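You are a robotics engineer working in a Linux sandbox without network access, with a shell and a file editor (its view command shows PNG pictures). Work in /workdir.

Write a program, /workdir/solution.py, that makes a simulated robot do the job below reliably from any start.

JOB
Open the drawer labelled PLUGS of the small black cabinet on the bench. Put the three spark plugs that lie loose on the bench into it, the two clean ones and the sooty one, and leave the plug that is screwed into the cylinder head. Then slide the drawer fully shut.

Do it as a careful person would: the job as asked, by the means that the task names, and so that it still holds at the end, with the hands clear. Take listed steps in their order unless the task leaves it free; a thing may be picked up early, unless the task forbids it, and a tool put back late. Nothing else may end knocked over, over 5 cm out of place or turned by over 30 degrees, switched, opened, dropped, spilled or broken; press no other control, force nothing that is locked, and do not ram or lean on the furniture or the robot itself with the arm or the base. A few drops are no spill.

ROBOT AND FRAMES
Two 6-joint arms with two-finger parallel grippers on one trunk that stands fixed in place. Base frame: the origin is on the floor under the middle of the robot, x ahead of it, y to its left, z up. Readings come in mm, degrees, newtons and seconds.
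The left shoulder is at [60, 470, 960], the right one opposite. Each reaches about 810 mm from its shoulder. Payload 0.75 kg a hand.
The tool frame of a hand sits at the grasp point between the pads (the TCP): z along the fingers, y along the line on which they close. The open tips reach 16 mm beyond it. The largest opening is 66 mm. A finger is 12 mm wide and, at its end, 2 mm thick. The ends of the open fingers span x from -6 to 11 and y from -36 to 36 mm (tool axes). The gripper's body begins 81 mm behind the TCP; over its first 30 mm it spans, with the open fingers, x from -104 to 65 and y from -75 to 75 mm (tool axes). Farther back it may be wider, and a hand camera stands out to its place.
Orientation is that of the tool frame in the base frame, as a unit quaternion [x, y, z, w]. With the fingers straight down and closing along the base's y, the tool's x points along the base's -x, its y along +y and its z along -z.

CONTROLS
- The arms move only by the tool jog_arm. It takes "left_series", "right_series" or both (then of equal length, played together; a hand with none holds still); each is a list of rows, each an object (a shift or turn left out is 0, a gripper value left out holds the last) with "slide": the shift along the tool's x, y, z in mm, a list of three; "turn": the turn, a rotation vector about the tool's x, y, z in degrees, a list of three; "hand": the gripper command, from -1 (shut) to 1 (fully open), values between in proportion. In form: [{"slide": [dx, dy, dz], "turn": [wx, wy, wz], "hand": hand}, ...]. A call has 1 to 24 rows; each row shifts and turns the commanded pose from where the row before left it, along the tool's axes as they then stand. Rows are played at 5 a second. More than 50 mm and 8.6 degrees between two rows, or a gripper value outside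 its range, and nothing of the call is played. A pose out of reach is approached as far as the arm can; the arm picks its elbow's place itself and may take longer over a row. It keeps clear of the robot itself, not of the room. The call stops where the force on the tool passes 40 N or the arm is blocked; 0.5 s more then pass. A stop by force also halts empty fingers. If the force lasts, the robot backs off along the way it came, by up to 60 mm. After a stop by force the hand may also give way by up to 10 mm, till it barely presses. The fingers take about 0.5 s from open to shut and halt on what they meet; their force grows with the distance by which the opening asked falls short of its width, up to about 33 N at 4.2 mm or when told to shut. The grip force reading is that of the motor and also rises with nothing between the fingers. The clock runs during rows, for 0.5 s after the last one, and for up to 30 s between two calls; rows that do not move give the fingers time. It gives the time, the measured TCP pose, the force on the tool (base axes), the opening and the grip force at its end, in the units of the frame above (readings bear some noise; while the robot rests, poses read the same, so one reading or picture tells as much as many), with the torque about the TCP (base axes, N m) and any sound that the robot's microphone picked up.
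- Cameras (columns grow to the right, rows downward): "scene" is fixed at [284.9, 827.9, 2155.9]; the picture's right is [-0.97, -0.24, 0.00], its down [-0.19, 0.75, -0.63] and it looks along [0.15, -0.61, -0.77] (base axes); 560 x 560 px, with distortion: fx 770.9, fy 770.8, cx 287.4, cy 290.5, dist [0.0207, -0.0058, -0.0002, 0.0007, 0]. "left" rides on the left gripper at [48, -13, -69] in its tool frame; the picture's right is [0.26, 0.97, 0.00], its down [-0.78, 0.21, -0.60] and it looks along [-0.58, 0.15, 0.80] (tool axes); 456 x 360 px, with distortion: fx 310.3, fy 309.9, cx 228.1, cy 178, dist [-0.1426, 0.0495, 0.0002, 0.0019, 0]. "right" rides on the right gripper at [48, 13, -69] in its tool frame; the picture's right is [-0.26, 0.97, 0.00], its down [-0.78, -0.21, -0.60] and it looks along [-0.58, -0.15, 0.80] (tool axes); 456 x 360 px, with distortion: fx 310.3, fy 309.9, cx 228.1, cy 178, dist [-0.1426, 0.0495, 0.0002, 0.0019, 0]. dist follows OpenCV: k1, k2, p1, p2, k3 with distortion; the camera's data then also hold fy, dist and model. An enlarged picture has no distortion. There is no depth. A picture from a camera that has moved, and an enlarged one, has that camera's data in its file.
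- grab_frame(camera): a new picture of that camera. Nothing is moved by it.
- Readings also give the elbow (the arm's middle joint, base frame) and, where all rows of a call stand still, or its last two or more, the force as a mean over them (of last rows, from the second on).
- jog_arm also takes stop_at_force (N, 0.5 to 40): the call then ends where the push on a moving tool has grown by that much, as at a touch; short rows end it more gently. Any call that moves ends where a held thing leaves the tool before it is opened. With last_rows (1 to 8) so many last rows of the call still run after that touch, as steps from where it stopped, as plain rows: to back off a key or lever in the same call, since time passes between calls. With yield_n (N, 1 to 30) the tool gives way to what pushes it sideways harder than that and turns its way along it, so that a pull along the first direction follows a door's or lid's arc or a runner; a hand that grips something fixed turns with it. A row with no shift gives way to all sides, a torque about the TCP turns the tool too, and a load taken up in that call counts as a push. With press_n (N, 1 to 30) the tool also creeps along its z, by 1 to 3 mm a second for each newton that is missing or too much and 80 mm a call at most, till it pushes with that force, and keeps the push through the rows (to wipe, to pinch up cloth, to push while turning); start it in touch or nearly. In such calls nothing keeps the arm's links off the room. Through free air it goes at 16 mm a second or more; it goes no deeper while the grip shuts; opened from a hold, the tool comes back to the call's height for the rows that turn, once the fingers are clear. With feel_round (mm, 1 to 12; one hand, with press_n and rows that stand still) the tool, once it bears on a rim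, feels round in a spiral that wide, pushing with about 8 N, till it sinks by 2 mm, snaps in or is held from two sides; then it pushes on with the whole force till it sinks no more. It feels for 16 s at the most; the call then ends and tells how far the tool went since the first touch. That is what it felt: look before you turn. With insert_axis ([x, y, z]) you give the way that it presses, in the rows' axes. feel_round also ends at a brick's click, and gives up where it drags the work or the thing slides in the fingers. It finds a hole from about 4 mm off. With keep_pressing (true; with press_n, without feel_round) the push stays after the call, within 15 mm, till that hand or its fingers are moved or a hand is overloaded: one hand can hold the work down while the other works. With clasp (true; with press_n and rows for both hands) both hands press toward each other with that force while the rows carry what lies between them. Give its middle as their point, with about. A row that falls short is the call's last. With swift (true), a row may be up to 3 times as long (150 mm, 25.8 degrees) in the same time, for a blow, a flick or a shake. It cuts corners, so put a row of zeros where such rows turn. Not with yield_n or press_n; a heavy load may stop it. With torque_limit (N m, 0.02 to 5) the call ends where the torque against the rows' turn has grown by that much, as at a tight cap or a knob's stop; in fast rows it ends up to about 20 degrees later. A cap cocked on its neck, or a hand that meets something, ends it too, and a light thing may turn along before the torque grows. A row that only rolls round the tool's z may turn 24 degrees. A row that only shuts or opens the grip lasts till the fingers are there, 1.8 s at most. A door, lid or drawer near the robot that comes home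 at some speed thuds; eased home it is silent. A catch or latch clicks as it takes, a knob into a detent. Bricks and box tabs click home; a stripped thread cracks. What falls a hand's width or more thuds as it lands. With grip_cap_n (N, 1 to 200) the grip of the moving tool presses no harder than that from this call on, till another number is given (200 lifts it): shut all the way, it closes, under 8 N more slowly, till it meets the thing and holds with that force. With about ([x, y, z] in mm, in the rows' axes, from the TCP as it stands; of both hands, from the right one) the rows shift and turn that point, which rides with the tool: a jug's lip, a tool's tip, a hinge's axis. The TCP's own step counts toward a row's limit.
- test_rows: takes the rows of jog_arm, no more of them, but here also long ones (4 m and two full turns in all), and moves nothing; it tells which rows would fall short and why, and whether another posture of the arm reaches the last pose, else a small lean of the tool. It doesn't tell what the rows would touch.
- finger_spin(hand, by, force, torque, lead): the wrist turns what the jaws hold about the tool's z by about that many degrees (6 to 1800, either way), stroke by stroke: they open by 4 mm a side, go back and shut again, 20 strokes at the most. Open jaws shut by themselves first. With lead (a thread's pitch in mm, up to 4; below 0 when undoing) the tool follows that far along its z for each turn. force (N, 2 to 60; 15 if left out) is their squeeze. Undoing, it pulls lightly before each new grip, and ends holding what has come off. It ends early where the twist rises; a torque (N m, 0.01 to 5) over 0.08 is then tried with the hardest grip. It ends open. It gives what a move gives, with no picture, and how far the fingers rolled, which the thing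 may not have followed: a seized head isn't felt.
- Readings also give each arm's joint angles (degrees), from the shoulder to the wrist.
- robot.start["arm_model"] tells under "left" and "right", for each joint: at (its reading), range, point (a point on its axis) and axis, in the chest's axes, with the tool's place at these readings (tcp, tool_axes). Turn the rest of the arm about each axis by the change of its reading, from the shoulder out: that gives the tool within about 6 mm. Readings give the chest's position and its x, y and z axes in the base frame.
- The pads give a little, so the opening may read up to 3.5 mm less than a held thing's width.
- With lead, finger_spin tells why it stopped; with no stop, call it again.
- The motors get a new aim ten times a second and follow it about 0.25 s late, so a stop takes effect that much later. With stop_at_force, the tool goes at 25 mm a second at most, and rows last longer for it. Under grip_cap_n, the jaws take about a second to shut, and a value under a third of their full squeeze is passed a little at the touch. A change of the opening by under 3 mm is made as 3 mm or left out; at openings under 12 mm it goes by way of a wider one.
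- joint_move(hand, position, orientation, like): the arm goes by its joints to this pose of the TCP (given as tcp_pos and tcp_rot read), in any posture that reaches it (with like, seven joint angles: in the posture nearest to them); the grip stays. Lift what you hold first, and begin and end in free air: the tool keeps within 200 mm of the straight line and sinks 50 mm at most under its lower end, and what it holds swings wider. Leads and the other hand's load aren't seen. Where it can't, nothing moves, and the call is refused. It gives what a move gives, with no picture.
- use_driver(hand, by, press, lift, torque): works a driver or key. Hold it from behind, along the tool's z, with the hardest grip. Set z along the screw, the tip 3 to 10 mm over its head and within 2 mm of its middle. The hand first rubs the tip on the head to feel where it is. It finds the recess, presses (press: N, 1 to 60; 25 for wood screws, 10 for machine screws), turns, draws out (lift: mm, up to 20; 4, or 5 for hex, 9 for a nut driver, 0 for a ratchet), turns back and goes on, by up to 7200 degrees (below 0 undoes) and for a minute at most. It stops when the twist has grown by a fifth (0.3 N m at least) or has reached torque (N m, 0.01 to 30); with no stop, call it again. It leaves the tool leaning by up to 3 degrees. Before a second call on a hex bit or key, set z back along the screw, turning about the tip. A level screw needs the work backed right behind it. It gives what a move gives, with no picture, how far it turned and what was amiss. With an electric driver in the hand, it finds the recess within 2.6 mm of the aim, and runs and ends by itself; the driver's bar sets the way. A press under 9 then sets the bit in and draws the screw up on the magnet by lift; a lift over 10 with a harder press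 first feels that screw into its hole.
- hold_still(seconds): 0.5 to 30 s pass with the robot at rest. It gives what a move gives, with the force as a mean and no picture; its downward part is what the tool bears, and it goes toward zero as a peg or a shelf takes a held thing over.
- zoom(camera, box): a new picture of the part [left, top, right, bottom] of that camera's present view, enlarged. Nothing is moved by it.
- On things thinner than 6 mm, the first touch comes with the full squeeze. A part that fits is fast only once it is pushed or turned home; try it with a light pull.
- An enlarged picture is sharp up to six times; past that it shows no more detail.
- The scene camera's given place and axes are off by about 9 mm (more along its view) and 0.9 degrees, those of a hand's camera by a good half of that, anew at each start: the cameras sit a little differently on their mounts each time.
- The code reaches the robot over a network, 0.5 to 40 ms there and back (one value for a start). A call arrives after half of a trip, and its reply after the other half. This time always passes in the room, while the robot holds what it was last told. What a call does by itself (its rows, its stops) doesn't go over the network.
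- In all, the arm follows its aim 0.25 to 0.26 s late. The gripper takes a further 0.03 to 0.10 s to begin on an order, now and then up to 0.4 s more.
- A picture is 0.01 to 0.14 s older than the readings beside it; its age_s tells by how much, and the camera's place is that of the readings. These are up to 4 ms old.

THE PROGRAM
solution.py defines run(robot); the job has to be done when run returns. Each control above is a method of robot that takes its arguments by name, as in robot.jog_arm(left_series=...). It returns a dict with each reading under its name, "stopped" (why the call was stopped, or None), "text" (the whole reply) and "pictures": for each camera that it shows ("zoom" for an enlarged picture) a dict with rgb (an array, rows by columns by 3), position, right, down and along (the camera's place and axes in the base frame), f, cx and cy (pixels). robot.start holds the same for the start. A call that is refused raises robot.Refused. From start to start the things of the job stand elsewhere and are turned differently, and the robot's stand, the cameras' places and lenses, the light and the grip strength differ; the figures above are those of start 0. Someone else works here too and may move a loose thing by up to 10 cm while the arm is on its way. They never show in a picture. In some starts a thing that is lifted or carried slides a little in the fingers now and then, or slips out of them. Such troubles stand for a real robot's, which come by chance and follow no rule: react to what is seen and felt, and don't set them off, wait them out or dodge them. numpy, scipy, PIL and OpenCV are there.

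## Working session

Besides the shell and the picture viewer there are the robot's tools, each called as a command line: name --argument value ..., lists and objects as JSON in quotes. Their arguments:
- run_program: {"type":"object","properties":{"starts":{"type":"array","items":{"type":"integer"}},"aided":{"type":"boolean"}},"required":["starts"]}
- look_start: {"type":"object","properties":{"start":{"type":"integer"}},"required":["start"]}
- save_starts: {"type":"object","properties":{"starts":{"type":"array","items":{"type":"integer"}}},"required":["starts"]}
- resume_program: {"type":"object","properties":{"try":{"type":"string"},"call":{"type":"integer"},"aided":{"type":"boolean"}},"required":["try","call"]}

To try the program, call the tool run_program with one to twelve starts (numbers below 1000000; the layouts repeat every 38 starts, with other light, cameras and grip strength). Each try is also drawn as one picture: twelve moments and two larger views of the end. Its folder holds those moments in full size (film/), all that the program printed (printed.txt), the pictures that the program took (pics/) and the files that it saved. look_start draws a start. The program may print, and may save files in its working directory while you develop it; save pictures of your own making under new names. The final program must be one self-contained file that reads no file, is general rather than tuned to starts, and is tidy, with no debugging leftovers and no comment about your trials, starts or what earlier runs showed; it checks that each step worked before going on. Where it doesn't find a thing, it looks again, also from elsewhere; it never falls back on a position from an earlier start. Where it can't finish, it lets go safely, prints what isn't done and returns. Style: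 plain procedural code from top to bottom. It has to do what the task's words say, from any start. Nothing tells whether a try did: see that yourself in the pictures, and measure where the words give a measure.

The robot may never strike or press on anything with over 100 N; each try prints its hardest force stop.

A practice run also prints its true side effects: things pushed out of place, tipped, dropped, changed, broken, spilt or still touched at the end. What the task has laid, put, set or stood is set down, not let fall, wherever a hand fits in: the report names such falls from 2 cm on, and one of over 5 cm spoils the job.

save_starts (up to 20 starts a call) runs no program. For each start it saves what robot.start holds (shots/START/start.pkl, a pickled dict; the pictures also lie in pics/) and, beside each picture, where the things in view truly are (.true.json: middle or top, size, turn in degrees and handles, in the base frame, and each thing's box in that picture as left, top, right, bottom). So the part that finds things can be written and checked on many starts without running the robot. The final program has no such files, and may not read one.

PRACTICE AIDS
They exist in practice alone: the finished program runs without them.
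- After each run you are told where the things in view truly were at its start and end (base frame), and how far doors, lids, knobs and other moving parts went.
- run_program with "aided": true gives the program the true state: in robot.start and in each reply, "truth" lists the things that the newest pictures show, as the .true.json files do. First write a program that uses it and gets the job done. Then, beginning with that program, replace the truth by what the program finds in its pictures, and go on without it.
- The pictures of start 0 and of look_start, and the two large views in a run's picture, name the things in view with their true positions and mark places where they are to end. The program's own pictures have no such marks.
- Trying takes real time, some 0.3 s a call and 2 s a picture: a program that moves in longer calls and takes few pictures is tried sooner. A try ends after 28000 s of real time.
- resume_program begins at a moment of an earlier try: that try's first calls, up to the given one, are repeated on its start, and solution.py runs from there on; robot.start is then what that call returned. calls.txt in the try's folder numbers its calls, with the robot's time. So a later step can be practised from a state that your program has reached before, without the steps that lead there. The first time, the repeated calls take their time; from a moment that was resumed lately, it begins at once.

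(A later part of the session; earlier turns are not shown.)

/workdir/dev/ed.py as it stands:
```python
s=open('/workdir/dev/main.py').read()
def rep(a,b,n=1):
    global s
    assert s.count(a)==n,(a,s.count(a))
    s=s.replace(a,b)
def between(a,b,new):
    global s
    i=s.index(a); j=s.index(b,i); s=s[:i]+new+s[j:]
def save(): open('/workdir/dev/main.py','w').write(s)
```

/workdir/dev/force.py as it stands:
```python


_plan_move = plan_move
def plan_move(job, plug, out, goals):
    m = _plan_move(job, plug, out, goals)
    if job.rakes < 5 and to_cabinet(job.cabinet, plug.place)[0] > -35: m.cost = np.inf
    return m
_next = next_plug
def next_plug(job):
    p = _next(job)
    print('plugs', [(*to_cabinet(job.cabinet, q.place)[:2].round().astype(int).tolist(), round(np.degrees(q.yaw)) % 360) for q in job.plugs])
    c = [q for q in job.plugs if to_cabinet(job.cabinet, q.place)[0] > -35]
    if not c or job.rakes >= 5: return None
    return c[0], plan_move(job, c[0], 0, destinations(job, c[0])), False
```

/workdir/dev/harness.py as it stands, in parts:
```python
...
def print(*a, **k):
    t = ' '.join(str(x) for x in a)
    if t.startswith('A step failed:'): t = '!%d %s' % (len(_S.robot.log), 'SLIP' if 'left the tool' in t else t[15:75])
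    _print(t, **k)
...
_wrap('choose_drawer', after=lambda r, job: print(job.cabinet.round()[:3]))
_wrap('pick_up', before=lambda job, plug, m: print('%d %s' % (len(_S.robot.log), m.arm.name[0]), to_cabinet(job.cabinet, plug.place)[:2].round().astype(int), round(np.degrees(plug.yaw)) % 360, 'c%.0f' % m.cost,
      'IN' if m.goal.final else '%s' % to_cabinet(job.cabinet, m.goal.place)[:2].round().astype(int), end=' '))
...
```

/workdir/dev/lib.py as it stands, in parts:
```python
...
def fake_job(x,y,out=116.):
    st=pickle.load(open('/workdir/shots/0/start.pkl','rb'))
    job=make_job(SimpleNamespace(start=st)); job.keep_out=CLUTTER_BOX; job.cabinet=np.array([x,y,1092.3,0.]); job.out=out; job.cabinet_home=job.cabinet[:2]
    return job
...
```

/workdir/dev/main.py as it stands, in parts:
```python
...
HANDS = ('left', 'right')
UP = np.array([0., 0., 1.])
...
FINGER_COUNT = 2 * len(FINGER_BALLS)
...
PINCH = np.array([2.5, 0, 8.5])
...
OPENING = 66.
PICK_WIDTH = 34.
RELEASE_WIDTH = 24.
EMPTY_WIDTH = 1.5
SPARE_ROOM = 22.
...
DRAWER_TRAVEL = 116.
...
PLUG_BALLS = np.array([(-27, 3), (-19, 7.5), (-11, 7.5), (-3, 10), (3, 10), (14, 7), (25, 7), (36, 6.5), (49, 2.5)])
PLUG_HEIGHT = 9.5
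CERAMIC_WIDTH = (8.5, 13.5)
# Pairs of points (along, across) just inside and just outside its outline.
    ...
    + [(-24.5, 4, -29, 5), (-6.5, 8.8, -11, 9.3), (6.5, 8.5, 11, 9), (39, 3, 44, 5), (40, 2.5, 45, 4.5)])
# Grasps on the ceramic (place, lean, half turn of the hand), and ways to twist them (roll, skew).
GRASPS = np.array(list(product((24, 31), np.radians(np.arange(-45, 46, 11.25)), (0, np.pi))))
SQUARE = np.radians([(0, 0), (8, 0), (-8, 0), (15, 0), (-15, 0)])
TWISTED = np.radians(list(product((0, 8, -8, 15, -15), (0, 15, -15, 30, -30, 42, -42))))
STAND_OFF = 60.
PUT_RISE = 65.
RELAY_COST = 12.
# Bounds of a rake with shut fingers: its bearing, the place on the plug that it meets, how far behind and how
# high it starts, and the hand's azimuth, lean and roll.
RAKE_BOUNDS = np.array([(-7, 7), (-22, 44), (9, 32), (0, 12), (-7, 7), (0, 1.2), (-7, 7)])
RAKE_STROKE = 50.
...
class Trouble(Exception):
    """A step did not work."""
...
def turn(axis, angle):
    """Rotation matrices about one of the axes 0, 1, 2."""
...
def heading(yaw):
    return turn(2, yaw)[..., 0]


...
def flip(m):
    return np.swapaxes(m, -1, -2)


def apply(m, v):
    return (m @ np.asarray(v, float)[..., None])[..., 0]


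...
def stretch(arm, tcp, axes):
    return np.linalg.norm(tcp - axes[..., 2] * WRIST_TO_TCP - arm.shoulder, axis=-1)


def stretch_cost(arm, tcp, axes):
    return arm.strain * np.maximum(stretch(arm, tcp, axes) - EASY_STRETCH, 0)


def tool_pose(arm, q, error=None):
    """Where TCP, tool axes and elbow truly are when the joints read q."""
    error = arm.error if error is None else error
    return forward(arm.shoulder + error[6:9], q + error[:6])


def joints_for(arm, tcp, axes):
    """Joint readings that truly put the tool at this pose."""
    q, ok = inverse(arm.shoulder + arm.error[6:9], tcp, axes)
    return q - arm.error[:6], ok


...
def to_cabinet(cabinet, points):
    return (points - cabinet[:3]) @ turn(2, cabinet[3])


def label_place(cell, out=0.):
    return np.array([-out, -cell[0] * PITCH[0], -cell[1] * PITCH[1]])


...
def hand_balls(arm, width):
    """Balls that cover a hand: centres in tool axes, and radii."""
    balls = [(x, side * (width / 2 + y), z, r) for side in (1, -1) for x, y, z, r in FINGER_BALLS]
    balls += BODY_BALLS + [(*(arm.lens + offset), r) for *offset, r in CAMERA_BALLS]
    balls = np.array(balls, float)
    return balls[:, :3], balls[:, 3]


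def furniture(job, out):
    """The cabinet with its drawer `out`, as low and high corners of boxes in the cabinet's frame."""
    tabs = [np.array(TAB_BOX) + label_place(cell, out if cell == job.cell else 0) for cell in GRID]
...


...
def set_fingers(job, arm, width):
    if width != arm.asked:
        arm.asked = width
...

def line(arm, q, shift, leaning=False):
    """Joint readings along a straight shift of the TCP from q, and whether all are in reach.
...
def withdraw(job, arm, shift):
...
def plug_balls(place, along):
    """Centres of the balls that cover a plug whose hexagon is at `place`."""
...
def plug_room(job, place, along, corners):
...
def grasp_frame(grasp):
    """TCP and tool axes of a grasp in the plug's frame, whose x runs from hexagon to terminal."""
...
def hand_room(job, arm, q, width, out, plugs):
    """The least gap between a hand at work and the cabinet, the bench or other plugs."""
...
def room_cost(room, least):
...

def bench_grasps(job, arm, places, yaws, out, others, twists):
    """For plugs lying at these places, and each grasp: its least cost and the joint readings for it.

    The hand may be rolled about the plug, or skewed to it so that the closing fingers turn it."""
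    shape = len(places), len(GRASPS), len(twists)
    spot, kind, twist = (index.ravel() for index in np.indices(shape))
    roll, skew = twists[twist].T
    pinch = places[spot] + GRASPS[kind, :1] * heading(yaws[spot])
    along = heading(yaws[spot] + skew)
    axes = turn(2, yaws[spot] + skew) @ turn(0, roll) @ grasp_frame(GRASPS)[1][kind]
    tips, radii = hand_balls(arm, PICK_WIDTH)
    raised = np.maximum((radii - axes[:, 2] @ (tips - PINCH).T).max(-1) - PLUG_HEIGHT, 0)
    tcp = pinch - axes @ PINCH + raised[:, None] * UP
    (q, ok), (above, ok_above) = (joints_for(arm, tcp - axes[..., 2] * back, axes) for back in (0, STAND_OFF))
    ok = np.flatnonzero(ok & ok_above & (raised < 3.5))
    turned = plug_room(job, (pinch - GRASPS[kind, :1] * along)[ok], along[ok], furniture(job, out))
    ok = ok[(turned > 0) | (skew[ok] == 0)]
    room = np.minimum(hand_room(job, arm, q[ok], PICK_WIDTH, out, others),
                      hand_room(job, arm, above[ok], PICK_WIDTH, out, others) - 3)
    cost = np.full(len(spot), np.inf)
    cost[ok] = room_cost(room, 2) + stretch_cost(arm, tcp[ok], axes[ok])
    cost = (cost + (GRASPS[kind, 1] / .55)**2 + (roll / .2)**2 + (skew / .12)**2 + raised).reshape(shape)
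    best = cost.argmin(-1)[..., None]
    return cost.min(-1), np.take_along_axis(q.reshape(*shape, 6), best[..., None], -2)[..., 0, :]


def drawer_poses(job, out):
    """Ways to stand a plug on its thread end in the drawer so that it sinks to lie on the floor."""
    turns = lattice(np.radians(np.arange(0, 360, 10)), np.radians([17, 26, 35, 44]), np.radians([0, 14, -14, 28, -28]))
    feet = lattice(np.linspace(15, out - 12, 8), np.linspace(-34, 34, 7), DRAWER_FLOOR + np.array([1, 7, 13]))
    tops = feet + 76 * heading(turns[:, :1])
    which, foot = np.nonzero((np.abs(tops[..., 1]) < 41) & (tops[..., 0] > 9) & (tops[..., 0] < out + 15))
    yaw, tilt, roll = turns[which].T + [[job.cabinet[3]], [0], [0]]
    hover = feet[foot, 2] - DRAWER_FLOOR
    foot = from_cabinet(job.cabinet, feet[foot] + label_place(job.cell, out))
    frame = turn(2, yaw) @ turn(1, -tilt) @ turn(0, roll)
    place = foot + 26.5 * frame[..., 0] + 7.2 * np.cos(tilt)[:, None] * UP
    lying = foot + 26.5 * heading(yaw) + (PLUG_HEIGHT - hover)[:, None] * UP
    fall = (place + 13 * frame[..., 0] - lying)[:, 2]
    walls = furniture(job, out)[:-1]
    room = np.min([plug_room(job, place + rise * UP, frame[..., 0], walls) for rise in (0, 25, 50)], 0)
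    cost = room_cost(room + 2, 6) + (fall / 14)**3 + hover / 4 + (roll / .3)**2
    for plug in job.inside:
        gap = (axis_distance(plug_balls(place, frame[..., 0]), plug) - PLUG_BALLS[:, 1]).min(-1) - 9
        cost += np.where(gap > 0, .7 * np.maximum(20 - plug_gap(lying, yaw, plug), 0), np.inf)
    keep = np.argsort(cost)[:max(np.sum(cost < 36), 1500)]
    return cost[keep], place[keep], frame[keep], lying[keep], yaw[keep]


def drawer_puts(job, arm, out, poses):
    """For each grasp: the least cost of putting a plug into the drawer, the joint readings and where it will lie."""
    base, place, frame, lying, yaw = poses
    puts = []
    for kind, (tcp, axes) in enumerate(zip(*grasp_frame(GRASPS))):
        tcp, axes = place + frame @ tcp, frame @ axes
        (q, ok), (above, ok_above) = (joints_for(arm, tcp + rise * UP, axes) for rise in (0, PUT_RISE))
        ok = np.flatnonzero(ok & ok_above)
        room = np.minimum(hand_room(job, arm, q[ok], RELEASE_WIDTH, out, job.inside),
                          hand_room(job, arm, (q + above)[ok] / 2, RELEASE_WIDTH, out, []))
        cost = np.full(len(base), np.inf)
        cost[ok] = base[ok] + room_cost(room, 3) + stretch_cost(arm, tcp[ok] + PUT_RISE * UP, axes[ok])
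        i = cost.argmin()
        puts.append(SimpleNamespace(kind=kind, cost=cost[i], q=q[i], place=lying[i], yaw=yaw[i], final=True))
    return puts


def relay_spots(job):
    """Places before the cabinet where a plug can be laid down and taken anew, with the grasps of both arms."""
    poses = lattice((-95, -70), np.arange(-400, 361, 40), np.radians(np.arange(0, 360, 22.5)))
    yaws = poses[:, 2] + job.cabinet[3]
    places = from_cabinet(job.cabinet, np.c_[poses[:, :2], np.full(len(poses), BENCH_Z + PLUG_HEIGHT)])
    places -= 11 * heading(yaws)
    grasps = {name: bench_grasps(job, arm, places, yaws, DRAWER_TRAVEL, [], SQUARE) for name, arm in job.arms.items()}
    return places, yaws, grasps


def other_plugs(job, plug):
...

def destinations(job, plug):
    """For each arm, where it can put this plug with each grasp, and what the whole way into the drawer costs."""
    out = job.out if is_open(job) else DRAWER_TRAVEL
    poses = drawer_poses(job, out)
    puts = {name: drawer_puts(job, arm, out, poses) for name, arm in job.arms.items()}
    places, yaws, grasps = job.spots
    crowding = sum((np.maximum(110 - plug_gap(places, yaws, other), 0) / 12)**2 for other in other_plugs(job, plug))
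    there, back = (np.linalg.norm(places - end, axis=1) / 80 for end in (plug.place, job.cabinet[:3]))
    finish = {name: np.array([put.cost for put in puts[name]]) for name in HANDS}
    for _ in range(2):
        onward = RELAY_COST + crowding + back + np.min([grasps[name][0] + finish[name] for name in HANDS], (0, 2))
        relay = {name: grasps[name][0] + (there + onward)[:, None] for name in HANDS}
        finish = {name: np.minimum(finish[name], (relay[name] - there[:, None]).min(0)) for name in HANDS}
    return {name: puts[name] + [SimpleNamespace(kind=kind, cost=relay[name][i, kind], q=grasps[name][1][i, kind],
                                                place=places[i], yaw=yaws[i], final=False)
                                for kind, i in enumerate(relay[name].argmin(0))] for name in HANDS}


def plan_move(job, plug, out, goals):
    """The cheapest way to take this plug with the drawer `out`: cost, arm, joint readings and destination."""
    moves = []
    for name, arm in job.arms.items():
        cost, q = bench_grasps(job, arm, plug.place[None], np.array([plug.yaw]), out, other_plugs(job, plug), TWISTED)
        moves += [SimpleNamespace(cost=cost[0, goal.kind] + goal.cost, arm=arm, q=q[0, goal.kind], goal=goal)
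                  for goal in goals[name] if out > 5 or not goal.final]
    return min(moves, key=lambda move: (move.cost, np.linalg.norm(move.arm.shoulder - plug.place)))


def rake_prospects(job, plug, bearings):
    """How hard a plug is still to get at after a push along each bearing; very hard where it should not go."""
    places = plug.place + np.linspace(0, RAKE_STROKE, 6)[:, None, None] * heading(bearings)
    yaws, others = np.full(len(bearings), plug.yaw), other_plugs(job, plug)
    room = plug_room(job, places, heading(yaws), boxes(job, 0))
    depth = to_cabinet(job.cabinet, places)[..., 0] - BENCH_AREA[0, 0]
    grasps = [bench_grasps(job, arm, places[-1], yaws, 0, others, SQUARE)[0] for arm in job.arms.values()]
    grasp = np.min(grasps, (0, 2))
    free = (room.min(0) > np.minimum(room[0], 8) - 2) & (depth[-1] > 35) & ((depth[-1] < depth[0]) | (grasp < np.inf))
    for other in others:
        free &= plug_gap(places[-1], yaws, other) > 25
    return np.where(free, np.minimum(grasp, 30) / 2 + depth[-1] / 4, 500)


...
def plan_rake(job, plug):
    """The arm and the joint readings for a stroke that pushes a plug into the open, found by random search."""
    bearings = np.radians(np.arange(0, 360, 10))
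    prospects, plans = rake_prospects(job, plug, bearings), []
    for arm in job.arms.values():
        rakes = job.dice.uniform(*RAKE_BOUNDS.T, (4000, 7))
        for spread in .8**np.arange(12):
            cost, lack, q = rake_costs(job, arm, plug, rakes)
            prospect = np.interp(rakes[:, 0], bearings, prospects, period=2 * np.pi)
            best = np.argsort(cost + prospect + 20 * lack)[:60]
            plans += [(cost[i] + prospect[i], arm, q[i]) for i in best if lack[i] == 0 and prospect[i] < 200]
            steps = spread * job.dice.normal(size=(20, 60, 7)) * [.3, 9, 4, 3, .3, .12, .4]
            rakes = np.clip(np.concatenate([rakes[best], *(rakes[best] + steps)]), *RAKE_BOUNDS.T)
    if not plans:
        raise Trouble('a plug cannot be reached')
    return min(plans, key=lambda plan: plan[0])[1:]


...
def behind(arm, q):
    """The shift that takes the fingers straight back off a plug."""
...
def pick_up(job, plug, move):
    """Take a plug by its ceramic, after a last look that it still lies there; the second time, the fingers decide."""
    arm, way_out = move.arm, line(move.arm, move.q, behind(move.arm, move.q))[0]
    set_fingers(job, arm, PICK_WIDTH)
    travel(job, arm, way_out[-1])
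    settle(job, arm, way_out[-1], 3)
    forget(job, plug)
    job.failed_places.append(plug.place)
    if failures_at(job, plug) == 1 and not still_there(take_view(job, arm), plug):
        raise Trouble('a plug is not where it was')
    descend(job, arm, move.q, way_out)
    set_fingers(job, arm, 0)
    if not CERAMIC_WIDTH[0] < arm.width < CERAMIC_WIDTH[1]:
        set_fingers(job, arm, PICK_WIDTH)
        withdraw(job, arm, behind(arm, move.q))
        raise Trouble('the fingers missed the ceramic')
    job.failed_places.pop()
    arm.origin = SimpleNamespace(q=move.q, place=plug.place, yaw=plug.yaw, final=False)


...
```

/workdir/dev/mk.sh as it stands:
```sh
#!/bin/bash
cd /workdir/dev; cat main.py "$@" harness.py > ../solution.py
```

```bash
cd /workdir/dev; cp main.py old/main_v5.py; cat > t45.py <<'E'
from lib import *
job=fake_job(577,116); arm=job.arms['left']
tips,radii=hand_balls(arm,PICK_WIDTH); tips,radii=tips[:FINGER_COUNT],radii[:FINGER_COUNT]
for s in (24,31,-20):
    for lean in (0,22.5,45,-45):
        row=[]
        for skew in (0,15,30,42):
            g=np.array([s,np.radians(lean),0]); axes=turn(2,np.radians(skew))@grasp_frame(g)[1]
            tcp=np.array([s,0,0])-axes@PINCH
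            F=np.concatenate([tcp-axes[:,2]*b+tips@axes.T for b in (0,5,10)]); r=np.tile(radii,3)
            row.append((np.linalg.norm(F[:,None]-plug_balls(np.zeros(3),heading(0)),axis=-1)-r[:,None]-PLUG_BALLS[:,1]).min())
        print(s,lean,np.round(row,1))
E
python t45.py
```

```text
24 0 [ 8.8  6.7  2.6 -1.3]
24 22.5 [ 8.8  7.   3.2 -0.7]
24 45 [ 8.9  6.5  1.8 -2.1]
24 -45 [ 8.   2.9 -2.3 -6.4]
31 0 [8.6 7.  4.2 0.7]
31 22.5 [8.7 7.2 4.7 1.2]
31 45 [9.1 7.5 3.5 0.1]
31 -45 [ 8.5  4.  -2.3 -6.5]
-20 0 [ 8.3  5.4  1.2 -2.3]
-20 22.5 [ 8.   3.9 -0.3 -4. ]
-20 45 [ 6.8  2.5 -2.8 -7. ]
-20 -45 [ 8.4  5.   0.8 -2.6]
```

```bash
cd /workdir/dev; cat > e1.py <<'E'
exec(open('ed.py').read())
rep("""PICK_WIDTH = 34.
""","""PICK_WIDTH = 34.
WIDE_WIDTH = 50.
""")
rep("CERAMIC_WIDTH = (8.5, 13.5)","SHANK_WIDTH = (8.5, 14.)")
rep("""# Grasps on the ceramic (place, lean, half turn of the hand), and ways to twist them (roll, skew).
GRASPS = np.array(list(product((24, 31), np.radians""","""# Grasps on the ceramic or the thread (place, lean, half turn of the hand), and ways to twist them (roll, skew).
GRASPS = np.array(list(product((24, 31, -20), np.radians""")
rep("""GRASPS = np.array(list(product((24, 31, -20), np.radians(np.arange(-45, 46, 11.25)), (0, np.pi))))
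""","""GRASPS = np.array(list(product((24, 31, -20), np.radians(np.arange(-45, 46, 11.25)), (0, np.pi))))
ON_THREAD = GRASPS[:, 0] < 0
""")
rep("""RELAY_COST = 12.
""","""RELAY_COST = 12.
THREAD_COST = 14.
DETOUR_COST = 45.
""")
between("def bench_grasps(","def drawer_poses(",'''def twisted_grasps(arm, twists, width):
    """For each grasp and twist on a lying plug: TCP and tool axes in the plug's frame, and the cost.

    The hand may be rolled about the plug, or skewed to it so that the closing fingers turn it."""
    grasps, (roll, skew) = GRASPS[:, None], twists.T
    axes = turn(2, skew) @ turn(0, roll) @ grasp_frame(grasps)[1]
    balls, radii = hand_balls(arm, width)
    raised = np.maximum((radii - axes[..., 2, :] @ (balls - PINCH).T).max(-1) - PLUG_HEIGHT, 0)
    tcp = grasps[..., :1] * [1, 0, 0] - axes @ PINCH + raised[..., None] * UP
    offsets = (tcp[..., None, :] + balls @ flip(axes))[..., None, :] - plug_balls(np.zeros(3), heading(0))
    gap = (np.linalg.norm(offsets, axis=-1) - radii[:, None] - PLUG_BALLS[:, 1]).min((-1, -2))
    cost = ((grasps[..., 1] / .55)**2 + (roll / .2)**2 + (skew / .12)**2 + raised + 3 * np.maximum(6 - gap, 0)
            + THREAD_COST * ON_THREAD[:, None])
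    return tcp, axes, np.where((raised < 3.5) & (gap > 1), cost, np.inf)


def bench_grasps(job, arm, places, yaws, out, others, twists=SQUARE, width=PICK_WIDTH):
    """For plugs lying at these places, and each grasp: its least cost and the joint readings for it."""
    tcp, axes, base = twisted_grasps(arm, twists, width)
    frames = turn(2, yaws)[:, None, None]
    tcp, axes = places[:, None, None] + apply(frames, tcp), frames @ axes
    (q, ok), (above, ok_above) = (joints_for(arm, tcp - axes[..., 2] * back, axes) for back in (0, STAND_OFF))
    ok = spot, kind, twist = np.nonzero(ok & ok_above & (base < np.inf))
    skew = twists[twist, 1]
    along = heading(yaws[spot] + skew)
    turned = places[spot] + GRASPS[kind, :1] * (heading(yaws[spot]) - along)
    free = (plug_room(job, turned, along, furniture(job, out)) > 0) | (skew == 0)
    room = np.minimum(hand_room(job, arm, q[ok], width, out, others),
                      hand_room(job, arm, above[ok], width, out, others) - 3)
    cost = np.full(q.shape[:-1], np.inf)
    cost[ok] = base[kind, twist] + room_cost(room * free, 2) + stretch_cost(arm, tcp[ok], axes[ok])
    return cost.min(-1), np.take_along_axis(q, cost.argmin(-1)[..., None, None], -2)[..., 0, :]


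''')
rep("ok = np.flatnonzero(ok & ok_above)\n","ok = np.flatnonzero(ok & ok_above & ~ON_THREAD[kind])\n")
rep("""    grasps = {name: bench_grasps(job, arm, places, yaws, DRAWER_TRAVEL, [], SQUARE) for name, arm in job.arms.items()}
    return places, yaws, grasps
""","""    grasps = {name: bench_grasps(job, arm, places, yaws, DRAWER_TRAVEL, []) for name, arm in job.arms.items()}
    return places, yaws, grasps
""")
rep("""def destinations(job, plug):""",'''def detour_cost(job, arm, places):
    """A plug beyond the open drawer can only be lifted into it by way of the bench's edge, where a slip loses it."""
    aside = to_cabinet(job.cabinet, places)[..., 1] - label_place(job.cell)[1]
    return DETOUR_COST * (aside * np.sign(arm.shoulder[1]) < 0)


def destinations(job, plug):''')
rep("""    finish = {name: np.array([put.cost for put in puts[name]]) for name in HANDS}
    for _ in range(2):
""","""    finish = {name: detour_cost(job, arm, places)[:, None] + [put.cost for put in puts[name]]
              for name, arm in job.arms.items()}
    for _ in range(2):
""")
rep("""    moves = []
    for name, arm in job.arms.items():
        cost, q = bench_grasps(job, arm, plug.place[None], np.array([plug.yaw]), out, other_plugs(job, plug), TWISTED)
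        moves += [SimpleNamespace(cost=cost[0, goal.kind] + goal.cost, arm=arm, q=q[0, goal.kind], goal=goal)
                  for goal in goals[name] if out > 5 or not goal.final]
""","""    moves, others = [], other_plugs(job, plug)
    for arm, width in product(job.arms.values(), (PICK_WIDTH, WIDE_WIDTH)):
        (cost,), (q,) = bench_grasps(job, arm, plug.place[None], np.array([plug.yaw]), out, others, TWISTED, width)
        cost = cost + detour_cost(job, arm, plug.place) * (out > 5)
        moves += [SimpleNamespace(cost=cost[goal.kind] + goal.cost, arm=arm, q=q[goal.kind], width=width, goal=goal)
                  for goal in goals[arm.name] if out > 5 or not goal.final]
""")
rep('''"""The cheapest way to take this plug with the drawer `out`: cost, arm, joint readings and destination."""''',
    '''"""The cheapest way to take this plug with the drawer `out`: cost, arm, joint readings, opening, destination."""''')
rep("def rake_prospects(job, plug, bearings):","def rake_prospects(job, arm, plug, bearings):")
rep("""    grasps = [bench_grasps(job, arm, places[-1], yaws, 0, others, SQUARE)[0] for arm in job.arms.values()]
    grasp = np.min(grasps, (0, 2))
    free = (room.min(0) > np.minimum(room[0], 8) - 2) & (depth[-1] > 35) & ((depth[-1] < depth[0]) | (grasp < np.inf))
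""","""    gain = np.linalg.norm(plug.place - arm.shoulder) - np.linalg.norm(places[-1] - arm.shoulder, axis=1)
    grasp = np.min([bench_grasps(job, taker, places[-1], yaws, 0, others)[0] for taker in job.arms.values()], (0, 2))
    free = (room.min(0) > np.minimum(room[0], 8) - 2) & (depth[-1] > 35) & ((gain > 0) | (grasp < np.inf))
""")
rep("np.minimum(grasp, 30) / 2 + depth[-1] / 4, 500)","np.minimum(grasp, 30) / 2 + (depth[-1] - gain) / 6, 500)")
rep("""    bearings = np.radians(np.arange(0, 360, 10))
    prospects, plans = rake_prospects(job, plug, bearings), []
    for arm in job.arms.values():
        rakes =""","""    bearings, plans = np.radians(np.arange(0, 360, 10)), []
    for arm in job.arms.values():
        prospects = rake_prospects(job, arm, plug, bearings)
        rakes =""")
rep('''"""Take a plug by its ceramic, after a last look that it still lies there; the second time, the fingers decide."""
    arm, way_out = move.arm, line(move.arm, move.q, behind(move.arm, move.q))[0]
    set_fingers(job, arm, PICK_WIDTH)''','''"""Take a plug, after a last look that it still lies there; the second time, the fingers decide."""
    arm, way_out = move.arm, line(move.arm, move.q, behind(move.arm, move.q))[0]
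    set_fingers(job, arm, move.width)''')
rep("""    if not CERAMIC_WIDTH[0] < arm.width < CERAMIC_WIDTH[1]:
        set_fingers(job, arm, PICK_WIDTH)
        withdraw(job, arm, behind(arm, move.q))
        raise Trouble('the fingers missed the ceramic')""","""    if not SHANK_WIDTH[0] < arm.width < SHANK_WIDTH[1]:
        set_fingers(job, arm, move.width)
        withdraw(job, arm, behind(arm, move.q))
        raise Trouble('the fingers missed the plug')""")
save()
E
python e1.py; export OMP_NUM_THREADS=1 OPENBLAS_NUM_THREADS=1; (python t44.py 35 1 0 26 > ../tmp/o0.txt & python t44.py 11 36 24 5 2 > ../tmp/o1.txt; wait); cat ../tmp/o0.txt ../tmp/o1.txt
```

```text
35 627 -134 R5 15s  l[-106  120] c56 r0(57,21) r[-103  -88] c36 r0(56,21) l[-106  120] c59 r0(57,21) r[ -99 -350] c37 r2(43,100) | rIN c12 r2(34,55) rIN c15 r0(88,146) rIN c17 r0(58,20)
1 577 116 R1 16s  r[ -84 -120] c43 r1(54,20) l[-87 112] c27 r1(57,64) | lIN c11 r0(90,162) lIN c11 r0(61,20) lIN c13 r0(127,231)
0 577 116 R4 15s  r[-106 -120] c51 r1(50,59) l[-81 240] c31 r3(35,51) | lIN c16 r0(101,162) lIN c10 r0(70,60) lIN c12 r0(74,59)
26 577 -84 R2 14s  l[-84  80] c47 r0(61,20) r[ -91 -110] c28 r1(54,78) RAKE
0.02971814210457291
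11 577 116 R2 16s  r[-105 -156] c47 r0(54,54) l[-105  156] c29 r1(49,57) | lIN c33 r0(101,162) lIN c9 r0(121,230) lIN c12 r0(57,20)
36 577 116 R3 16s  r[-106 -120] c97 r1(50,59) l[-78 192] c30 r2(47,50) | lIN c31 r0(90,162) lIN c17 r0(121,231) lIN c13 r0(75,60)
24 577 -134 R3 16s  r[ -60 -316] c35 r2(24,52) l[-87 248] c54 r0(61,20) r[-87 -72] c42 r0(62,48) | rIN c15 r0(58,60) rIN c15 r1(53,81) rIN c12 r0(81,60)
5 577 -184 R2 18s  r[ -85 -276] c26 r1(55,106) l[-91 250] c44 r0(60,20) r[ -62 -392] c31 r0(60,20) | rIN c14 r0(61,166) rIN c9 r0(74,135) rIN c10 r0(96,227)
2 577 -84 R9 16s  l[-87 208] c51 r0(61,57) r[ -84 -280] c35 r1(51,53) l[-105  156] c55 r0(57,20) r[ -80 -396] c40 r2(32,81) | rIN c8 r5(30,60) rIN c11 r0(61,20) rIN c22 r0(75,60)
0.037399824351949953
```

```bash
cd /workdir/dev; cat > t46.py <<'E'
from lib import *
job=fake_job(577,-84,0.); arm=job.arms['left']
for a,b,c in [(650,85,57),(660,122,-30),(651,141,80)]:
  yaw=np.radians(c); place=np.array([a,b,929.5])-11*heading(yaw)
  for w in (34,38,42,46,50):
    best=[]
    for t in TWISTED:
        cost,q=bench_grasps(job,arm,place[None],np.array([yaw]),0,[],t[None],w); k=cost[0].argmin()
        if cost[0,k]<np.inf: best.append((round(cost[0,k]),*np.degrees(t).round().astype(int).tolist(),int(GRASPS[k,0]),round(np.degrees(GRASPS[k,1])),round(stretch(arm,*tool_pose(arm,q[0,k])[:2]))))
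    print((a,b,c),w,sorted(best)[:4])
E
python t46.py; sed -i 's/(raised < 3.5) & (gap > 1)/(raised < 3.5) \& (gap > -9)/' main.py; python t46.py | head -5;  sed -i 's/(gap > -9)/(gap > 1)/' main.py
```

```text
(650, 85, 57) 34 []
(650, 85, 57) 38 []
(650, 85, 57) 42 []
(650, 85, 57) 46 []
(650, 85, 57) 50 []
(660, 122, -30) 34 [(3, 0, 0, 24, -45, 573), (6, -8, 0, 24, -45, 574), (6, 8, 0, 24, -45, 574), (15, 8, 15, 31, -45, 593)]
(660, 122, -30) 38 [(3, 0, 0, 24, -45, 573), (6, -8, 0, 24, -45, 574), (6, 8, 0, 24, -45, 574), (11, 0, -15, 24, -45, 579)]
(660, 122, -30) 42 [(3, 0, 0, 24, -45, 573), (6, -8, 0, 24, -45, 574), (6, 8, 0, 24, -45, 574), (9, 0, -15, 24, -45, 579)]
(660, 122, -30) 46 [(3, 0, 0, 24, -45, 573), (6, -8, 0, 24, -45, 574), (6, 8, 0, 24, -45, 574), (9, 0, -15, 24, -45, 579)]
(660, 122, -30) 50 [(3, 0, 0, 24, -45, 573), (7, -8, 0, 24, -45, 574), (7, 8, 0, 24, -45, 574), (9, 0, -15, 24, -45, 579)]
(651, 141, 80) 34 [(33, -8, 30, 31, 45, 568), (40, -15, 15, -20, 45, 587), (41, -15, 30, 31, 45, 551), (59, 0, 42, 31, 34, 593)]
(651, 141, 80) 38 [(29, -8, 30, 31, 45, 568), (52, 0, 42, 31, 45, 562), (54, -8, 42, 31, 34, 575), (57, 8, 42, 31, 45, 575)]
(651, 141, 80) 42 [(27, -8, 30, 31, 45, 568), (48, 0, 42, 31, 45, 562), (51, -8, 42, 31, 34, 579), (54, 8, 42, 31, 45, 575)]
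(651, 141, 80) 46 [(27, -8, 30, 24, 45, 569), (47, 0, 42, 31, 45, 562), (49, -8, 42, 31, 34, 579), (50, 0, 30, -20, 45, 592)]
(651, 141, 80) 50 [(27, -8, 30, 24, 45, 569), (44, 0, 30, -20, 45, 592), (44, 0, 42, 31, 45, 562), (48, -8, 42, 31, 34, 580)]
(650, 85, 57) 34 [(74, -15, -42, 31, -45, 592), (93, -15, 42, -20, 45, 590)]
(650, 85, 57) 38 []
(650, 85, 57) 42 []
(650, 85, 57) 46 []
(650, 85, 57) 50 []
```

```bash
cd /workdir/dev; cat > t46.py <<'E'
from lib import *
job=fake_job(577,-84,0.); arm=job.arms['left']
TW=np.radians(list(product((0, 4,-4,8, -8, 15, -15), (0, 15, -15, 30, -30, 42, -42,48,-48,54,-54,60,-60))))
for a,b,c in [(650,85,57),(660,80,57),(651,141,80)]:
  yaw=np.radians(c); place=np.array([a,b,929.5])-11*heading(yaw)
  for w in (34,50,58,66):
    best=[]
    for t in TW:
        cost,q=bench_grasps(job,arm,place[None],np.array([yaw]),0,[],t[None],w); k=cost[0].argmin()
        if cost[0,k]<np.inf: best.append((round(cost[0,k]),*np.degrees(t).round().astype(int).tolist(),int(GRASPS[k,0]),round(np.degrees(GRASPS[k,1])),round(stretch(arm,*tool_pose(arm,q[0,k])[:2]))))
    print((a,b,c),w,sorted(best)[:4])
E
python t46.py; for r in ../runs/02[167]_start{26,2,21,23}; do [ -d $r ] && echo $r && grep -E "^[0-9]+ [lr] " $r/printed.txt | cut -c1-100; done
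```

```text
(650, 85, 57) 34 []
(650, 85, 57) 50 []
(650, 85, 57) 58 [(96, -8, 54, -20, 45, 588), (107, -8, -54, -20, -45, 593)]
(650, 85, 57) 66 [(112, -4, -60, -20, -45, 593)]
(660, 80, 57) 34 []
(660, 80, 57) 50 []
(660, 80, 57) 58 []
(660, 80, 57) 66 []
(651, 141, 80) 34 [(33, -8, 30, 31, 45, 568), (36, -4, 30, 31, 45, 575), (40, -15, 15, -20, 45, 587), (41, -15, 30, 31, 45, 551)]
(651, 141, 80) 50 [(27, -8, 30, 24, 45, 569), (29, -4, 30, 24, 45, 577), (44, 0, 30, -20, 45, 592), (44, 0, 42, 31, 45, 562)]
(651, 141, 80) 58 [(27, -8, 30, 24, 45, 569), (29, -4, 30, 24, 45, 577), (39, 0, 42, 24, 45, 564), (41, -4, 42, 24, 45, 558)]
(651, 141, 80) 66 [(29, -4, 30, 24, 45, 577), (39, 0, 42, 24, 45, 564), (41, -4, 42, 24, 45, 558), (42, 0, 30, -20, 45, 592)]
../runs/021_start26
62 l [-80 336] 118 c49 [-84  80] ok
86 r [-87  82] 181 c32 [ -84 -160] ok
113 l [ 66 159] 60 c114 [-84  80] ok
136 r [-79  79] 179 c41 [ -87 -408] ok
181 r [ -24 -339] 345 c16 IN ok seen 1
203 r [ -80 -158] 182 c11 IN ok seen 2
231 r [ -83 -411] 133 c15 IN ok seen 3
../runs/021_start21
44 r [ -29 -200] 247 c33 [ -59 -160] ok
66 l [-38 316] 307 c44 [-106  120] !69 a plug is not where it was
75 l [  2 378] 317 c45 [-106  120] ok
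90 l [ 33 190] 83 c71 [-84  40] ok
113 r [-80  34] 176 c29 [ -84 -280] ok
154 r [-112  119] 359 c21 IN [stop@160 in row 4 (right hand): the force on the tool passed ]
175 r [-113  119] 359 c18 IN [stop@181 in row 5 (right hand): the force on the tool passed ]
199 r [-117  120] 359 c18 IN [stop@210 in row 4 (right hand): the force on the tool passed ]
224 r [-122  130] 354 c25 IN ok seen 1
253 r [ -60 -160] 179 c10 IN !268 SLIP
278 r [-133 -103] 87 c14 IN ok seen 2
304 r [ -82 -281] 181 c17 IN !313 SLIP
322 r [ -83 -282] 179 c16 IN ok seen 3
../runs/021_start23
44 l [-82 240] 75 c45 [-85 164] ok
62 r [-83 161] 199 c31 [ -87 -112] ok
83 l [ 62 223] 19 c53 [-106  120] ok
131 r [-108  122] 0 c17 IN !134 a plug is not where it was
142 l [-36 133] 357 c43 [-103  122] ok
170 r [-106  120] 1 c19 IN ok seen 1
194 r [ -57 -248] 234 c14 IN ok seen 2
219 r [ -86 -111] 224 c22 IN ok seen 3
```

```bash
cd /workdir/dev; cat > e2.py <<'E'
exec(open('ed.py').read())
rep("np.where((raised < 3.5) & (gap > 1), cost, np.inf)","np.where(raised < 3.5, cost, np.inf)")
save()
E
python e2.py; export OMP_NUM_THREADS=1 OPENBLAS_NUM_THREADS=1; (python t44.py 26 21 23 7 4 14 37 22 > ../tmp/o0.txt & python t44.py 15 18 25 27 29 30 33 34 > ../tmp/o1.txt; wait); cat ../tmp/o0.txt ../tmp/o1.txt
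```

```text
Still running in the background as job /tmp/bash_jobs.1000/4614fb40d50b (pid 9761).
```

```bash
cat /tmp/bash_jobs.1000/4614fb40d50b/rc; cat /workdir/tmp/o0.txt /workdir/tmp/o1.txt; cat /tmp/bash_jobs.1000/4614fb40d50b/stderr | tail -5
```

```text
26 577 -84 R9 15s  l[-84  80] c47 r0(61,20) r[ -91 -110] c28 r1(54,78) l[-105  156] c136 r0(57,20) r[-106 -240] c43 r5(15,44) | rIN c13 r0(103,212) rIN c13 r0(74,172) rIN c11 r1(58,140)
21 577 -84 R8 17s  r[ -85 -244] c31 r0(61,20) l[-87 208] c52 r0(60,20) r[ -85 -124] c36 r1(58,51) l[-84  80] c55 r0(61,20) r[ -85 -364] c33 r6(16,47) | rIN c12 r0(59,20) rIN c10 r0(61,20) rIN c17 r0(61,20)
23 577 -84 R4 16s  l[-84  80] c46 r0(61,20) r[ -87 -112] c28 r0(61,20) l[-105  156] c63 r0(57,20) r[-105 -396] c40 r3(25,48) | rIN c10 r0(78,172) rIN c11 r0(61,20) rIN c13 r0(57,20)
7 577 -84 R5 16s  l[-85 164] c48 r1(43,20) r[ -60 -356] c35 r0(60,94) l[-84  80] c67 r0(61,20) r[-85 -76] c40 r1(59,48) | rIN c21 r2(45,58) rIN c14 r0(75,198) rIN c23 r0(81,60)
4 627 -84 R3 13s  l[-84 120] c57 r0(58,20) r[ -60 -396] c45 r1(58,118) l[-84 120] c65 r0(61,21) r[ -85 -124] c48 r1(51,46) | rIN c22 r0(65,60) rIN c19 r1(62,154) rIN c23 r0(82,60)
14 627 -84 R6 16s  l[-84 120] c58 r0(61,21) r[ -62 -392] c45 r1(45,57) l[-84 120] c63 r0(61,21) r[ -85 -124] c45 r1(51,46) | rIN c17 r0(59,20) rIN c14 r4(34,60) rIN c23 r0(81,60)
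15 577 -84 R3 16s  l[-85 164] c46 r0(62,56) r[ -91 -110] c31 r1(60,59) l[-105  156] c56 r0(57,20) r[-103 -288] c40 r1(50,51) | rIN c9 r1(54,60) rIN c13 r1(62,161) rIN c11 r0(108,238)
18 577 -34 R1 13s  l[-80 316] c68 r0(75,60) | rIN c27 r0(73,141) lIN c32 r0(70,60) lIN c35 r0(75,60)
25 577 116 R1 15s  r[ -84 -120] c67 r0(61,20) l[-85 244] c29 r1(52,47) | lIN c8 r0(123,246) lIN c17 r0(61,55) lIN c8 r0(61,20)
27 577 -84 R4 16s  r[ -91 -110] c31 r2(36,20) l[-84  80] c54 r0(61,20) r[ -84 -240] c37 r1(37,51) | rIN c9 r1(54,60) rIN c11 r0(111,234) rIN c16 r0(61,20)
29 577 -34 R1 16s  | lIN c31 r0(113,186) lIN c44 r0(58,21) rIN c32 r1(42,20)
30 577 -84 R5 15s  l[-84  80] c46 r0(53,20) r[ -85 -324] c32 r1(44,49) l[-84  80] c56 r0(61,20) r[ -85 -404] c43 r3(33,122) | rIN c9 r0(70,60) rIN c11 r0(61,20) rIN c13 r0(61,20)
33 577 116 R1 16s  r[-103 -192] c58 r0(57,20) l[-80 316] c35 r1(45,51) | lIN c21 r0(101,162) lIN c9 r0(73,59) lIN c12 r0(75,60)
34 577 -84 R2 15s  l[-87 208] c51 r0(60,20) r[ -91 -110] c33 r0(62,50) l[-87 208] c53 r0(60,20) r[ -87 -272] c35 r1(56,51) | rIN c9 r1(54,60) rIN c11 r0(110,216) rIN c15 r0(61,20)
0.023471314069402976cat: /tmp/bash_jobs.1000/4614fb40d50b/rc: No such file or directory
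```

```bash
cd /workdir/dev; echo "THREAD_COST = -12." > force.py; sed -i "s/'c%.0f' % m.cost,/'c%.0f%s%s' % (m.cost, 'T' * int(ON_THREAD[m.goal.kind]), 'W' * int(m.width > 40)),/" harness.py; ./mk.sh force.py; grep -n "THREAD_COST" ../solution.py
```

```text
88:THREAD_COST = 14.
947:            + THREAD_COST * ON_THREAD[:, None])
1522:THREAD_COST = -12.
```

run_program --starts '[30,23]' --aided true

```text
start 30: the program ran to its end; ended at 3249 s after 1225 calls; force stops 0; side effects: none; picture: runs/030_start30/film.png
truly, at the start (base frame, mm): plugs drawer middle [645.0, -84.0, 1073.0], slid to 0.0 (shut 0.0, open 121.0); spark plug middle [494.0, -277.0, 930.0], turned 140.0 degrees; sooty spark plug middle [603.0, 98.0, 930.0], turned 129.0 degrees; spark plug middle [472.0, 138.0, 930.0], turned 101.0 degrees; nuts drawer middle [645.0, -296.0, 1073.0], slid to 0.0 (shut 0.0, open 121.0); needles drawer middle [645.0, -295.0, 1009.0], slid to 0.0 (shut 0.0, open 121.0); nut middle [687.0, -315.0, 1067.0], turned -86.0 degrees; gaskets drawer middle [645.0, -295.0, 945.0], slid to 0.0 (shut 0.0, open 121.0); additive bottle cap middle [740.0, -530.0, 1129.0], turned -90.0 degrees; screwdriver middle [690.0, 426.0, 931.0], turned -90.0 degrees
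truly, at the end (base frame, mm): plugs drawer middle [645.0, -84.0, 1073.0], slid to 0.0 (shut 0.0, open 121.0); spark plug middle [481.0, -285.0, 930.0], turned 157.0 degrees; sooty spark plug middle [603.0, 98.0, 930.0], turned 129.0 degrees; spark plug middle [472.0, 138.0, 930.0], turned 101.0 degrees; nuts drawer middle [645.0, -296.0, 1073.0], slid to 0.0 (shut 0.0, open 121.0); needles drawer middle [645.0, -295.0, 1009.0], slid to 0.0 (shut 0.0, open 121.0); gaskets drawer middle [645.0, -295.0, 945.0], slid to 0.0 (shut 0.0, open 121.0); additive bottle cap middle [740.0, -530.0, 1129.0], turned -90.0 degrees; fuses drawer middle [645.0, -190.0, 1073.0], slid to 0.0 (shut 0.0, open 121.0)
truly, parts that move: plugs drawer slides from 0 (shut) to 121 (open) mm: 0 at the start, 0 to 0 on the way, 0 at the end; nuts drawer slides from 0 (shut) to 121 (open) mm: 0 at the start, 0 to 0 on the way, 0 at the end; needles drawer slides from 0 (shut) to 121 (open) mm: 0 at the start, 0 to 0 on the way, 0 at the end; gaskets drawer slides from 0 (shut) to 121 (open) mm: 0 at the start, 0 to 0 on the way, 0 at the end; fuses drawer slides from 0 (shut) to 121 (open) mm: 0 at the start, 0 to 0 on the way, 0 at the end; clips drawer slides from 0 (shut) to 121 (open) mm: 0 at the start, 0 to 0 on the way, 0 at the end; springs drawer slides from 0 (shut) to 121 (open) mm: 0 at the start, 0 to 0 on the way, 0 at the end; floats drawer slides from 0 (shut) to 121 (open) mm: 0 at the start, 0 to 0 on the way, 0 at the end
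[ 575.  -84. 1091.]
42 r [ -73 -203] 138 c-6T [ -85 -204] ok
66 r [ -84 -206] 154 c-9T [ -85 -204] ok
90 r [ -85 -204] 154 c-9T [ -85 -204] ok
108 r [ -86 -202] 161 c-8T [ -85 -204] ok
129 r [ -83 -207] 154 c-9T [ -85 -204] ok
150 r [ -83 -205] 154 c-9T [ -85 -204] ok
174 r [ -89 -202] 155 c-9T [ -85 -204] ok
192 r [ -86 -202] 159 c-9T [ -85 -204] ok
210 r [ -84 -206] 154 c-9T [ -85 -204] ok
232 r [ -84 -206] 157 c-9T [ -85 -204] ok
253 r [ -85 -203] 154 c-9T [ -85 -204] ok
274 r [ -84 -205] 154 c-9T [ -85 -204] ok
297 r [ -85 -205] 154 c-9T [ -85 -204] ok
317 r [ -84 -204] 153 c-9T [ -85 -204] ok
342 r [ -85 -205] 156 c-9T [ -85 -204] ok
364 r [ -82 -207] 154 c-9T [ -85 -204] ok
386 r [ -87 -209] 155 c-9T [ -87 -208] ok
407 r [ -90 -208] 132 c-9T [ -87 -208] ok
429 r [ -86 -208] 136 c-9T [ -85 -204] ok
448 r [ -86 -206] 154 c-9T [ -85 -204] ok
467 r [ -86 -204] 154 c-9T [ -85 -204] ok
485 r [ -86 -202] 159 c-9T [ -85 -204] ok
507 r [ -84 -205] 158 c-9T [ -85 -204] ok
527 r [ -84 -203] 159 c-8T [ -85 -204] ok
546 r [ -83 -203] 161 c-8T [ -85 -204] ok
567 r [ -86 -205] 158 c-9T [ -85 -204] ok
604 r [ -85 -206] 156 c-9T [ -85 -204] ok
626 r [ -85 -205] 154 c-9T [ -85 -204] ok
648 r [ -84 -206] 154 c-9T [ -85 -204] ok
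668 r [ -88 -205] 155 c-9T [ -85 -204] ok
686 r [ -86 -199] 161 c-8T [ -85 -204] ok
707 r [ -83 -207] 155 c-9T [ -85 -204] ok
726 r [ -85 -202] 159 c-8T [ -85 -204] ok
742 r [ -85 -202] 158 c-9T [ -85 -204] ok
759 r [ -84 -202] 159 c-8T [ -85 -204] ok
776 r [ -86 -204] 159 c-9T [ -85 -204] ok
796 r [ -83 -203] 159 c-8T [ -85 -204] ok
818 r [ -85 -205] 155 c-9T [ -85 -204] ok
837 r [ -84 -206] 153 c-9T [ -85 -204] ok
863 r [ -86 -204] 156 c-9T [ -85 -204] ok
884 r [ -82 -205] 154 c-9T [ -85 -204] ok
903 r [ -87 -204] 159 c-9T [ -85 -204] ok
921 r [ -86 -205] 155 c-9T [ -85 -204] ok
942 r [ -85 -204] 154 c-9T [ -85 -204] ok
962 r [ -85 -205] 154 c-9T [ -85 -204] ok
980 r [ -88 -202] 157 c-9T [ -85 -204] ok
999 r [ -82 -203] 159 c-8T [ -85 -204] ok
1018 r [ -85 -207] 155 c-9T [ -85 -204] ok
1041 r [ -86 -206] 156 c-9T [ -85 -204] ok
1071 r [ -84 -204] 153 c-9T [ -85 -204] ok
1091 r [ -86 -202] 161 c-8T [ -85 -204] ok
1113 r [ -83 -203] 159 c-8T [ -85 -204] ok
1131 r [ -84 -207] 154 c-9T [ -85 -204] ok
1149 r [ -87 -203] 154 c-9T [ -85 -204] ok
1174 r [ -86 -206] 154 c-9T [ -85 -204] ok
1193 r [ -86 -202] 158 c-9T [ -85 -204] ok
1211 r [ -84 -202] 159 c-8T [ -85 -204] ok
Not done: only 0 of 3 plugs are in the drawer.

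start 23: the program ran to its end; ended at 3017 s after 1290 calls; force stops 0; side effects: none; picture: runs/030_start23/film.png
truly, at the start (base frame, mm): plugs drawer middle [645.0, -84.0, 1073.0], slid to 0.0 (shut 0.0, open 121.0); spark plug middle [512.0, -344.0, 930.0], turned -128.0 degrees; sooty spark plug middle [500.0, 167.0, 930.0], turned 76.0 degrees; spark plug middle [651.0, 141.0, 930.0], turned 24.0 degrees; nuts drawer middle [645.0, -296.0, 1073.0], slid to 0.0 (shut 0.0, open 121.0); needles drawer middle [645.0, -295.0, 1009.0], slid to 0.0 (shut 0.0, open 121.0); nut middle [687.0, -315.0, 1067.0], turned -86.0 degrees; gaskets drawer middle [645.0, -295.0, 945.0], slid to 0.0 (shut 0.0, open 121.0); additive bottle cap middle [740.0, -530.0, 1129.0], turned -90.0 degrees; screwdriver middle [690.0, 426.0, 931.0], turned -90.0 degrees
truly, at the end (base frame, mm): plugs drawer middle [645.0, -84.0, 1073.0], slid to 0.0 (shut 0.0, open 121.0); spark plug middle [479.0, -285.0, 930.0], turned 158.0 degrees; sooty spark plug middle [500.0, 167.0, 930.0], turned 76.0 degrees; spark plug middle [651.0, 141.0, 930.0], turned 24.0 degrees; nuts drawer middle [645.0, -296.0, 1073.0], slid to 0.0 (shut 0.0, open 121.0); needles drawer middle [645.0, -295.0, 1009.0], slid to 0.0 (shut 0.0, open 121.0); gaskets drawer middle [645.0, -295.0, 945.0], slid to 0.0 (shut 0.0, open 121.0); additive bottle cap middle [740.0, -530.0, 1129.0], turned -90.0 degrees; fuses drawer middle [645.0, -190.0, 1073.0], slid to 0.0 (shut 0.0, open 121.0)
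truly, parts that move: plugs drawer slides from 0 (shut) to 121 (open) mm: 0 at the start, 0 to 0 on the way, 0 at the end; nuts drawer slides from 0 (shut) to 121 (open) mm: 0 at the start, 0 to 0 on the way, 0 at the end; needles drawer slides from 0 (shut) to 121 (open) mm: 0 at the start, 0 to 0 on the way, 0 at the end; gaskets drawer slides from 0 (shut) to 121 (open) mm: 0 at the start, 0 to 0 on the way, 0 at the end; fuses drawer slides from 0 (shut) to 121 (open) mm: 0 at the start, 0 to 0 on the way, 0 at the end; clips drawer slides from 0 (shut) to 121 (open) mm: -0 at the start, -0 to -0 on the way, -0 at the end; springs drawer slides from 0 (shut) to 121 (open) mm: 0 at the start, 0 to 0 on the way, 0 at the end; floats drawer slides from 0 (shut) to 121 (open) mm: 0 at the start, 0 to 0 on the way, 0 at the end
6T [ -85 -204] !58 the fingers missed the plug
64 r [ -59 -250] 236 c-6T [ -85 -204] ok
84 r [ -86 -205] 159 c-9T [ -85 -204] ok
104 r [ -86 -204] 157 c-9T [ -85 -204] ok
124 r [ -85 -209] 151 c-9T [ -85 -204] ok
141 r [ -87 -200] 157 c-9T [ -85 -204] ok
164 r [ -86 -205] 153 c-9T [ -85 -204] ok
182 r [ -85 -205] 157 c-9T [ -85 -204] ok
202 r [ -85 -202] 159 c-8T [ -85 -204] ok
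227 r [ -84 -206] 159 c-9T [ -85 -204] ok
248 r [ -83 -204] 158 c-8T [ -85 -204] ok
264 r [ -83 -205] 158 c-8T [ -85 -204] ok
292 r [ -88 -214] 164 c-9T [ -87 -208] ok
312 r [ -85 -208] 134 c-9T [ -85 -204] ok
329 r [ -87 -205] 159 c-9T [ -85 -204] ok
356 r [ -84 -205] 155 c-9T [ -85 -204] ok
385 r [ -85 -204] 157 c-9T [ -85 -204] ok
403 r [ -87 -205] 153 c-9T [ -85 -204] ok
427 r [ -86 -203] 156 c-9T [ -85 -204] ok
448 r [ -86 -207] 156 c-9T [ -85 -204] ok
467 r [ -87 -206] 152 c-9T [ -85 -204] ok
489 r [ -85 -207] 152 c-9T [ -85 -204] ok
510 r [ -86 -202] 156 c-9T [ -85 -204] ok
540 r [ -86 -206] 155 c-9T [ -85 -204] ok
562 r [ -87 -202] 156 c-9T [ -85 -204] ok
583 r [ -88 -209] 153 c-9T [ -87 -208] ok
605 r [ -89 -207] 134 c-9T [ -85 -204] ok
623 r [ -87 -205] 159 c-9T [ -85 -204] ok
650 r [ -86 -203] 159 c-9T [ -85 -204] ok
672 r [ -84 -204] 156 c-9T [ -85 -204] ok
695 r [ -84 -204] 157 c-9T [ -85 -204] ok
714 r [ -85 -205] 158 c-9T [ -85 -204] ok
734 r [ -85 -203] 158 c-9T [ -85 -204] ok
760 r [ -83 -204] 157 c-8T [ -85 -204] ok
779 r [ -85 -204] 157 c-9T [ -85 -204] ok
797 r [ -85 -203] 157 c-9T [ -85 -204] ok
819 r [ -87 -206] 156 c-9T [ -85 -204] ok
842 r [ -86 -204] 157 c-9T [ -85 -204] ok
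865 r [ -84 -206] 156 c-9T [ -85 -204] ok
886 r [ -86 -203] 156 c-9T [ -85 -204] ok
907 r [ -85 -202] 158 c-9T [ -85 -204] ok
932 r [ -88 -202] 158 c-9T [ -85 -204] ok
952 r [ -84 -205] 159 c-8T [ -85 -204] ok
974 r [ -86 -210] 158 c-9T [ -85 -204] ok
1004 r [ -84 -207] 154 c-9T [ -85 -204] ok
1023 r [ -85 -206] 154 c-9T [ -85 -204] ok
1042 r [ -86 -204] 158 c-9T [ -85 -204] ok
1060 r [ -85 -206] 157 c-9T [ -85 -204] ok
1081 r [ -85 -210] 154 c-9T [ -85 -204] ok
1108 r [ -86 -204] 156 c-9T [ -85 -204] ok
1126 r [ -85 -206] 154 c-9T [ -85 -204] ok
1144 r [ -86 -208] 152 c-9T [ -85 -204] ok
1163 r [ -87 -207] 151 c-9T [ -85 -204] ok
1184 r [ -87 -203] 157 c-9T [ -85 -204] ok
1210 r [ -85 -207] 159 c-9T [ -85 -204] ok
1231 r [ -87 -207] 154 c-9T [ -85 -204] ok
1253 r [ -84 -202] 158 c-8T [ -85 -204] ok
1274 r [ -84 -202] 161 c-8T [ -85 -204] ok
Not done: only 0 of 3 plugs are in the drawer.
```

```bash
cd /workdir/dev; rm force.py; ./mk.sh; grep -n "THREAD_COST" ../solution.py; awk 'length>120' main.py
```

```text
88:THREAD_COST = 14.
947:            + THREAD_COST * ON_THREAD[:, None])
```

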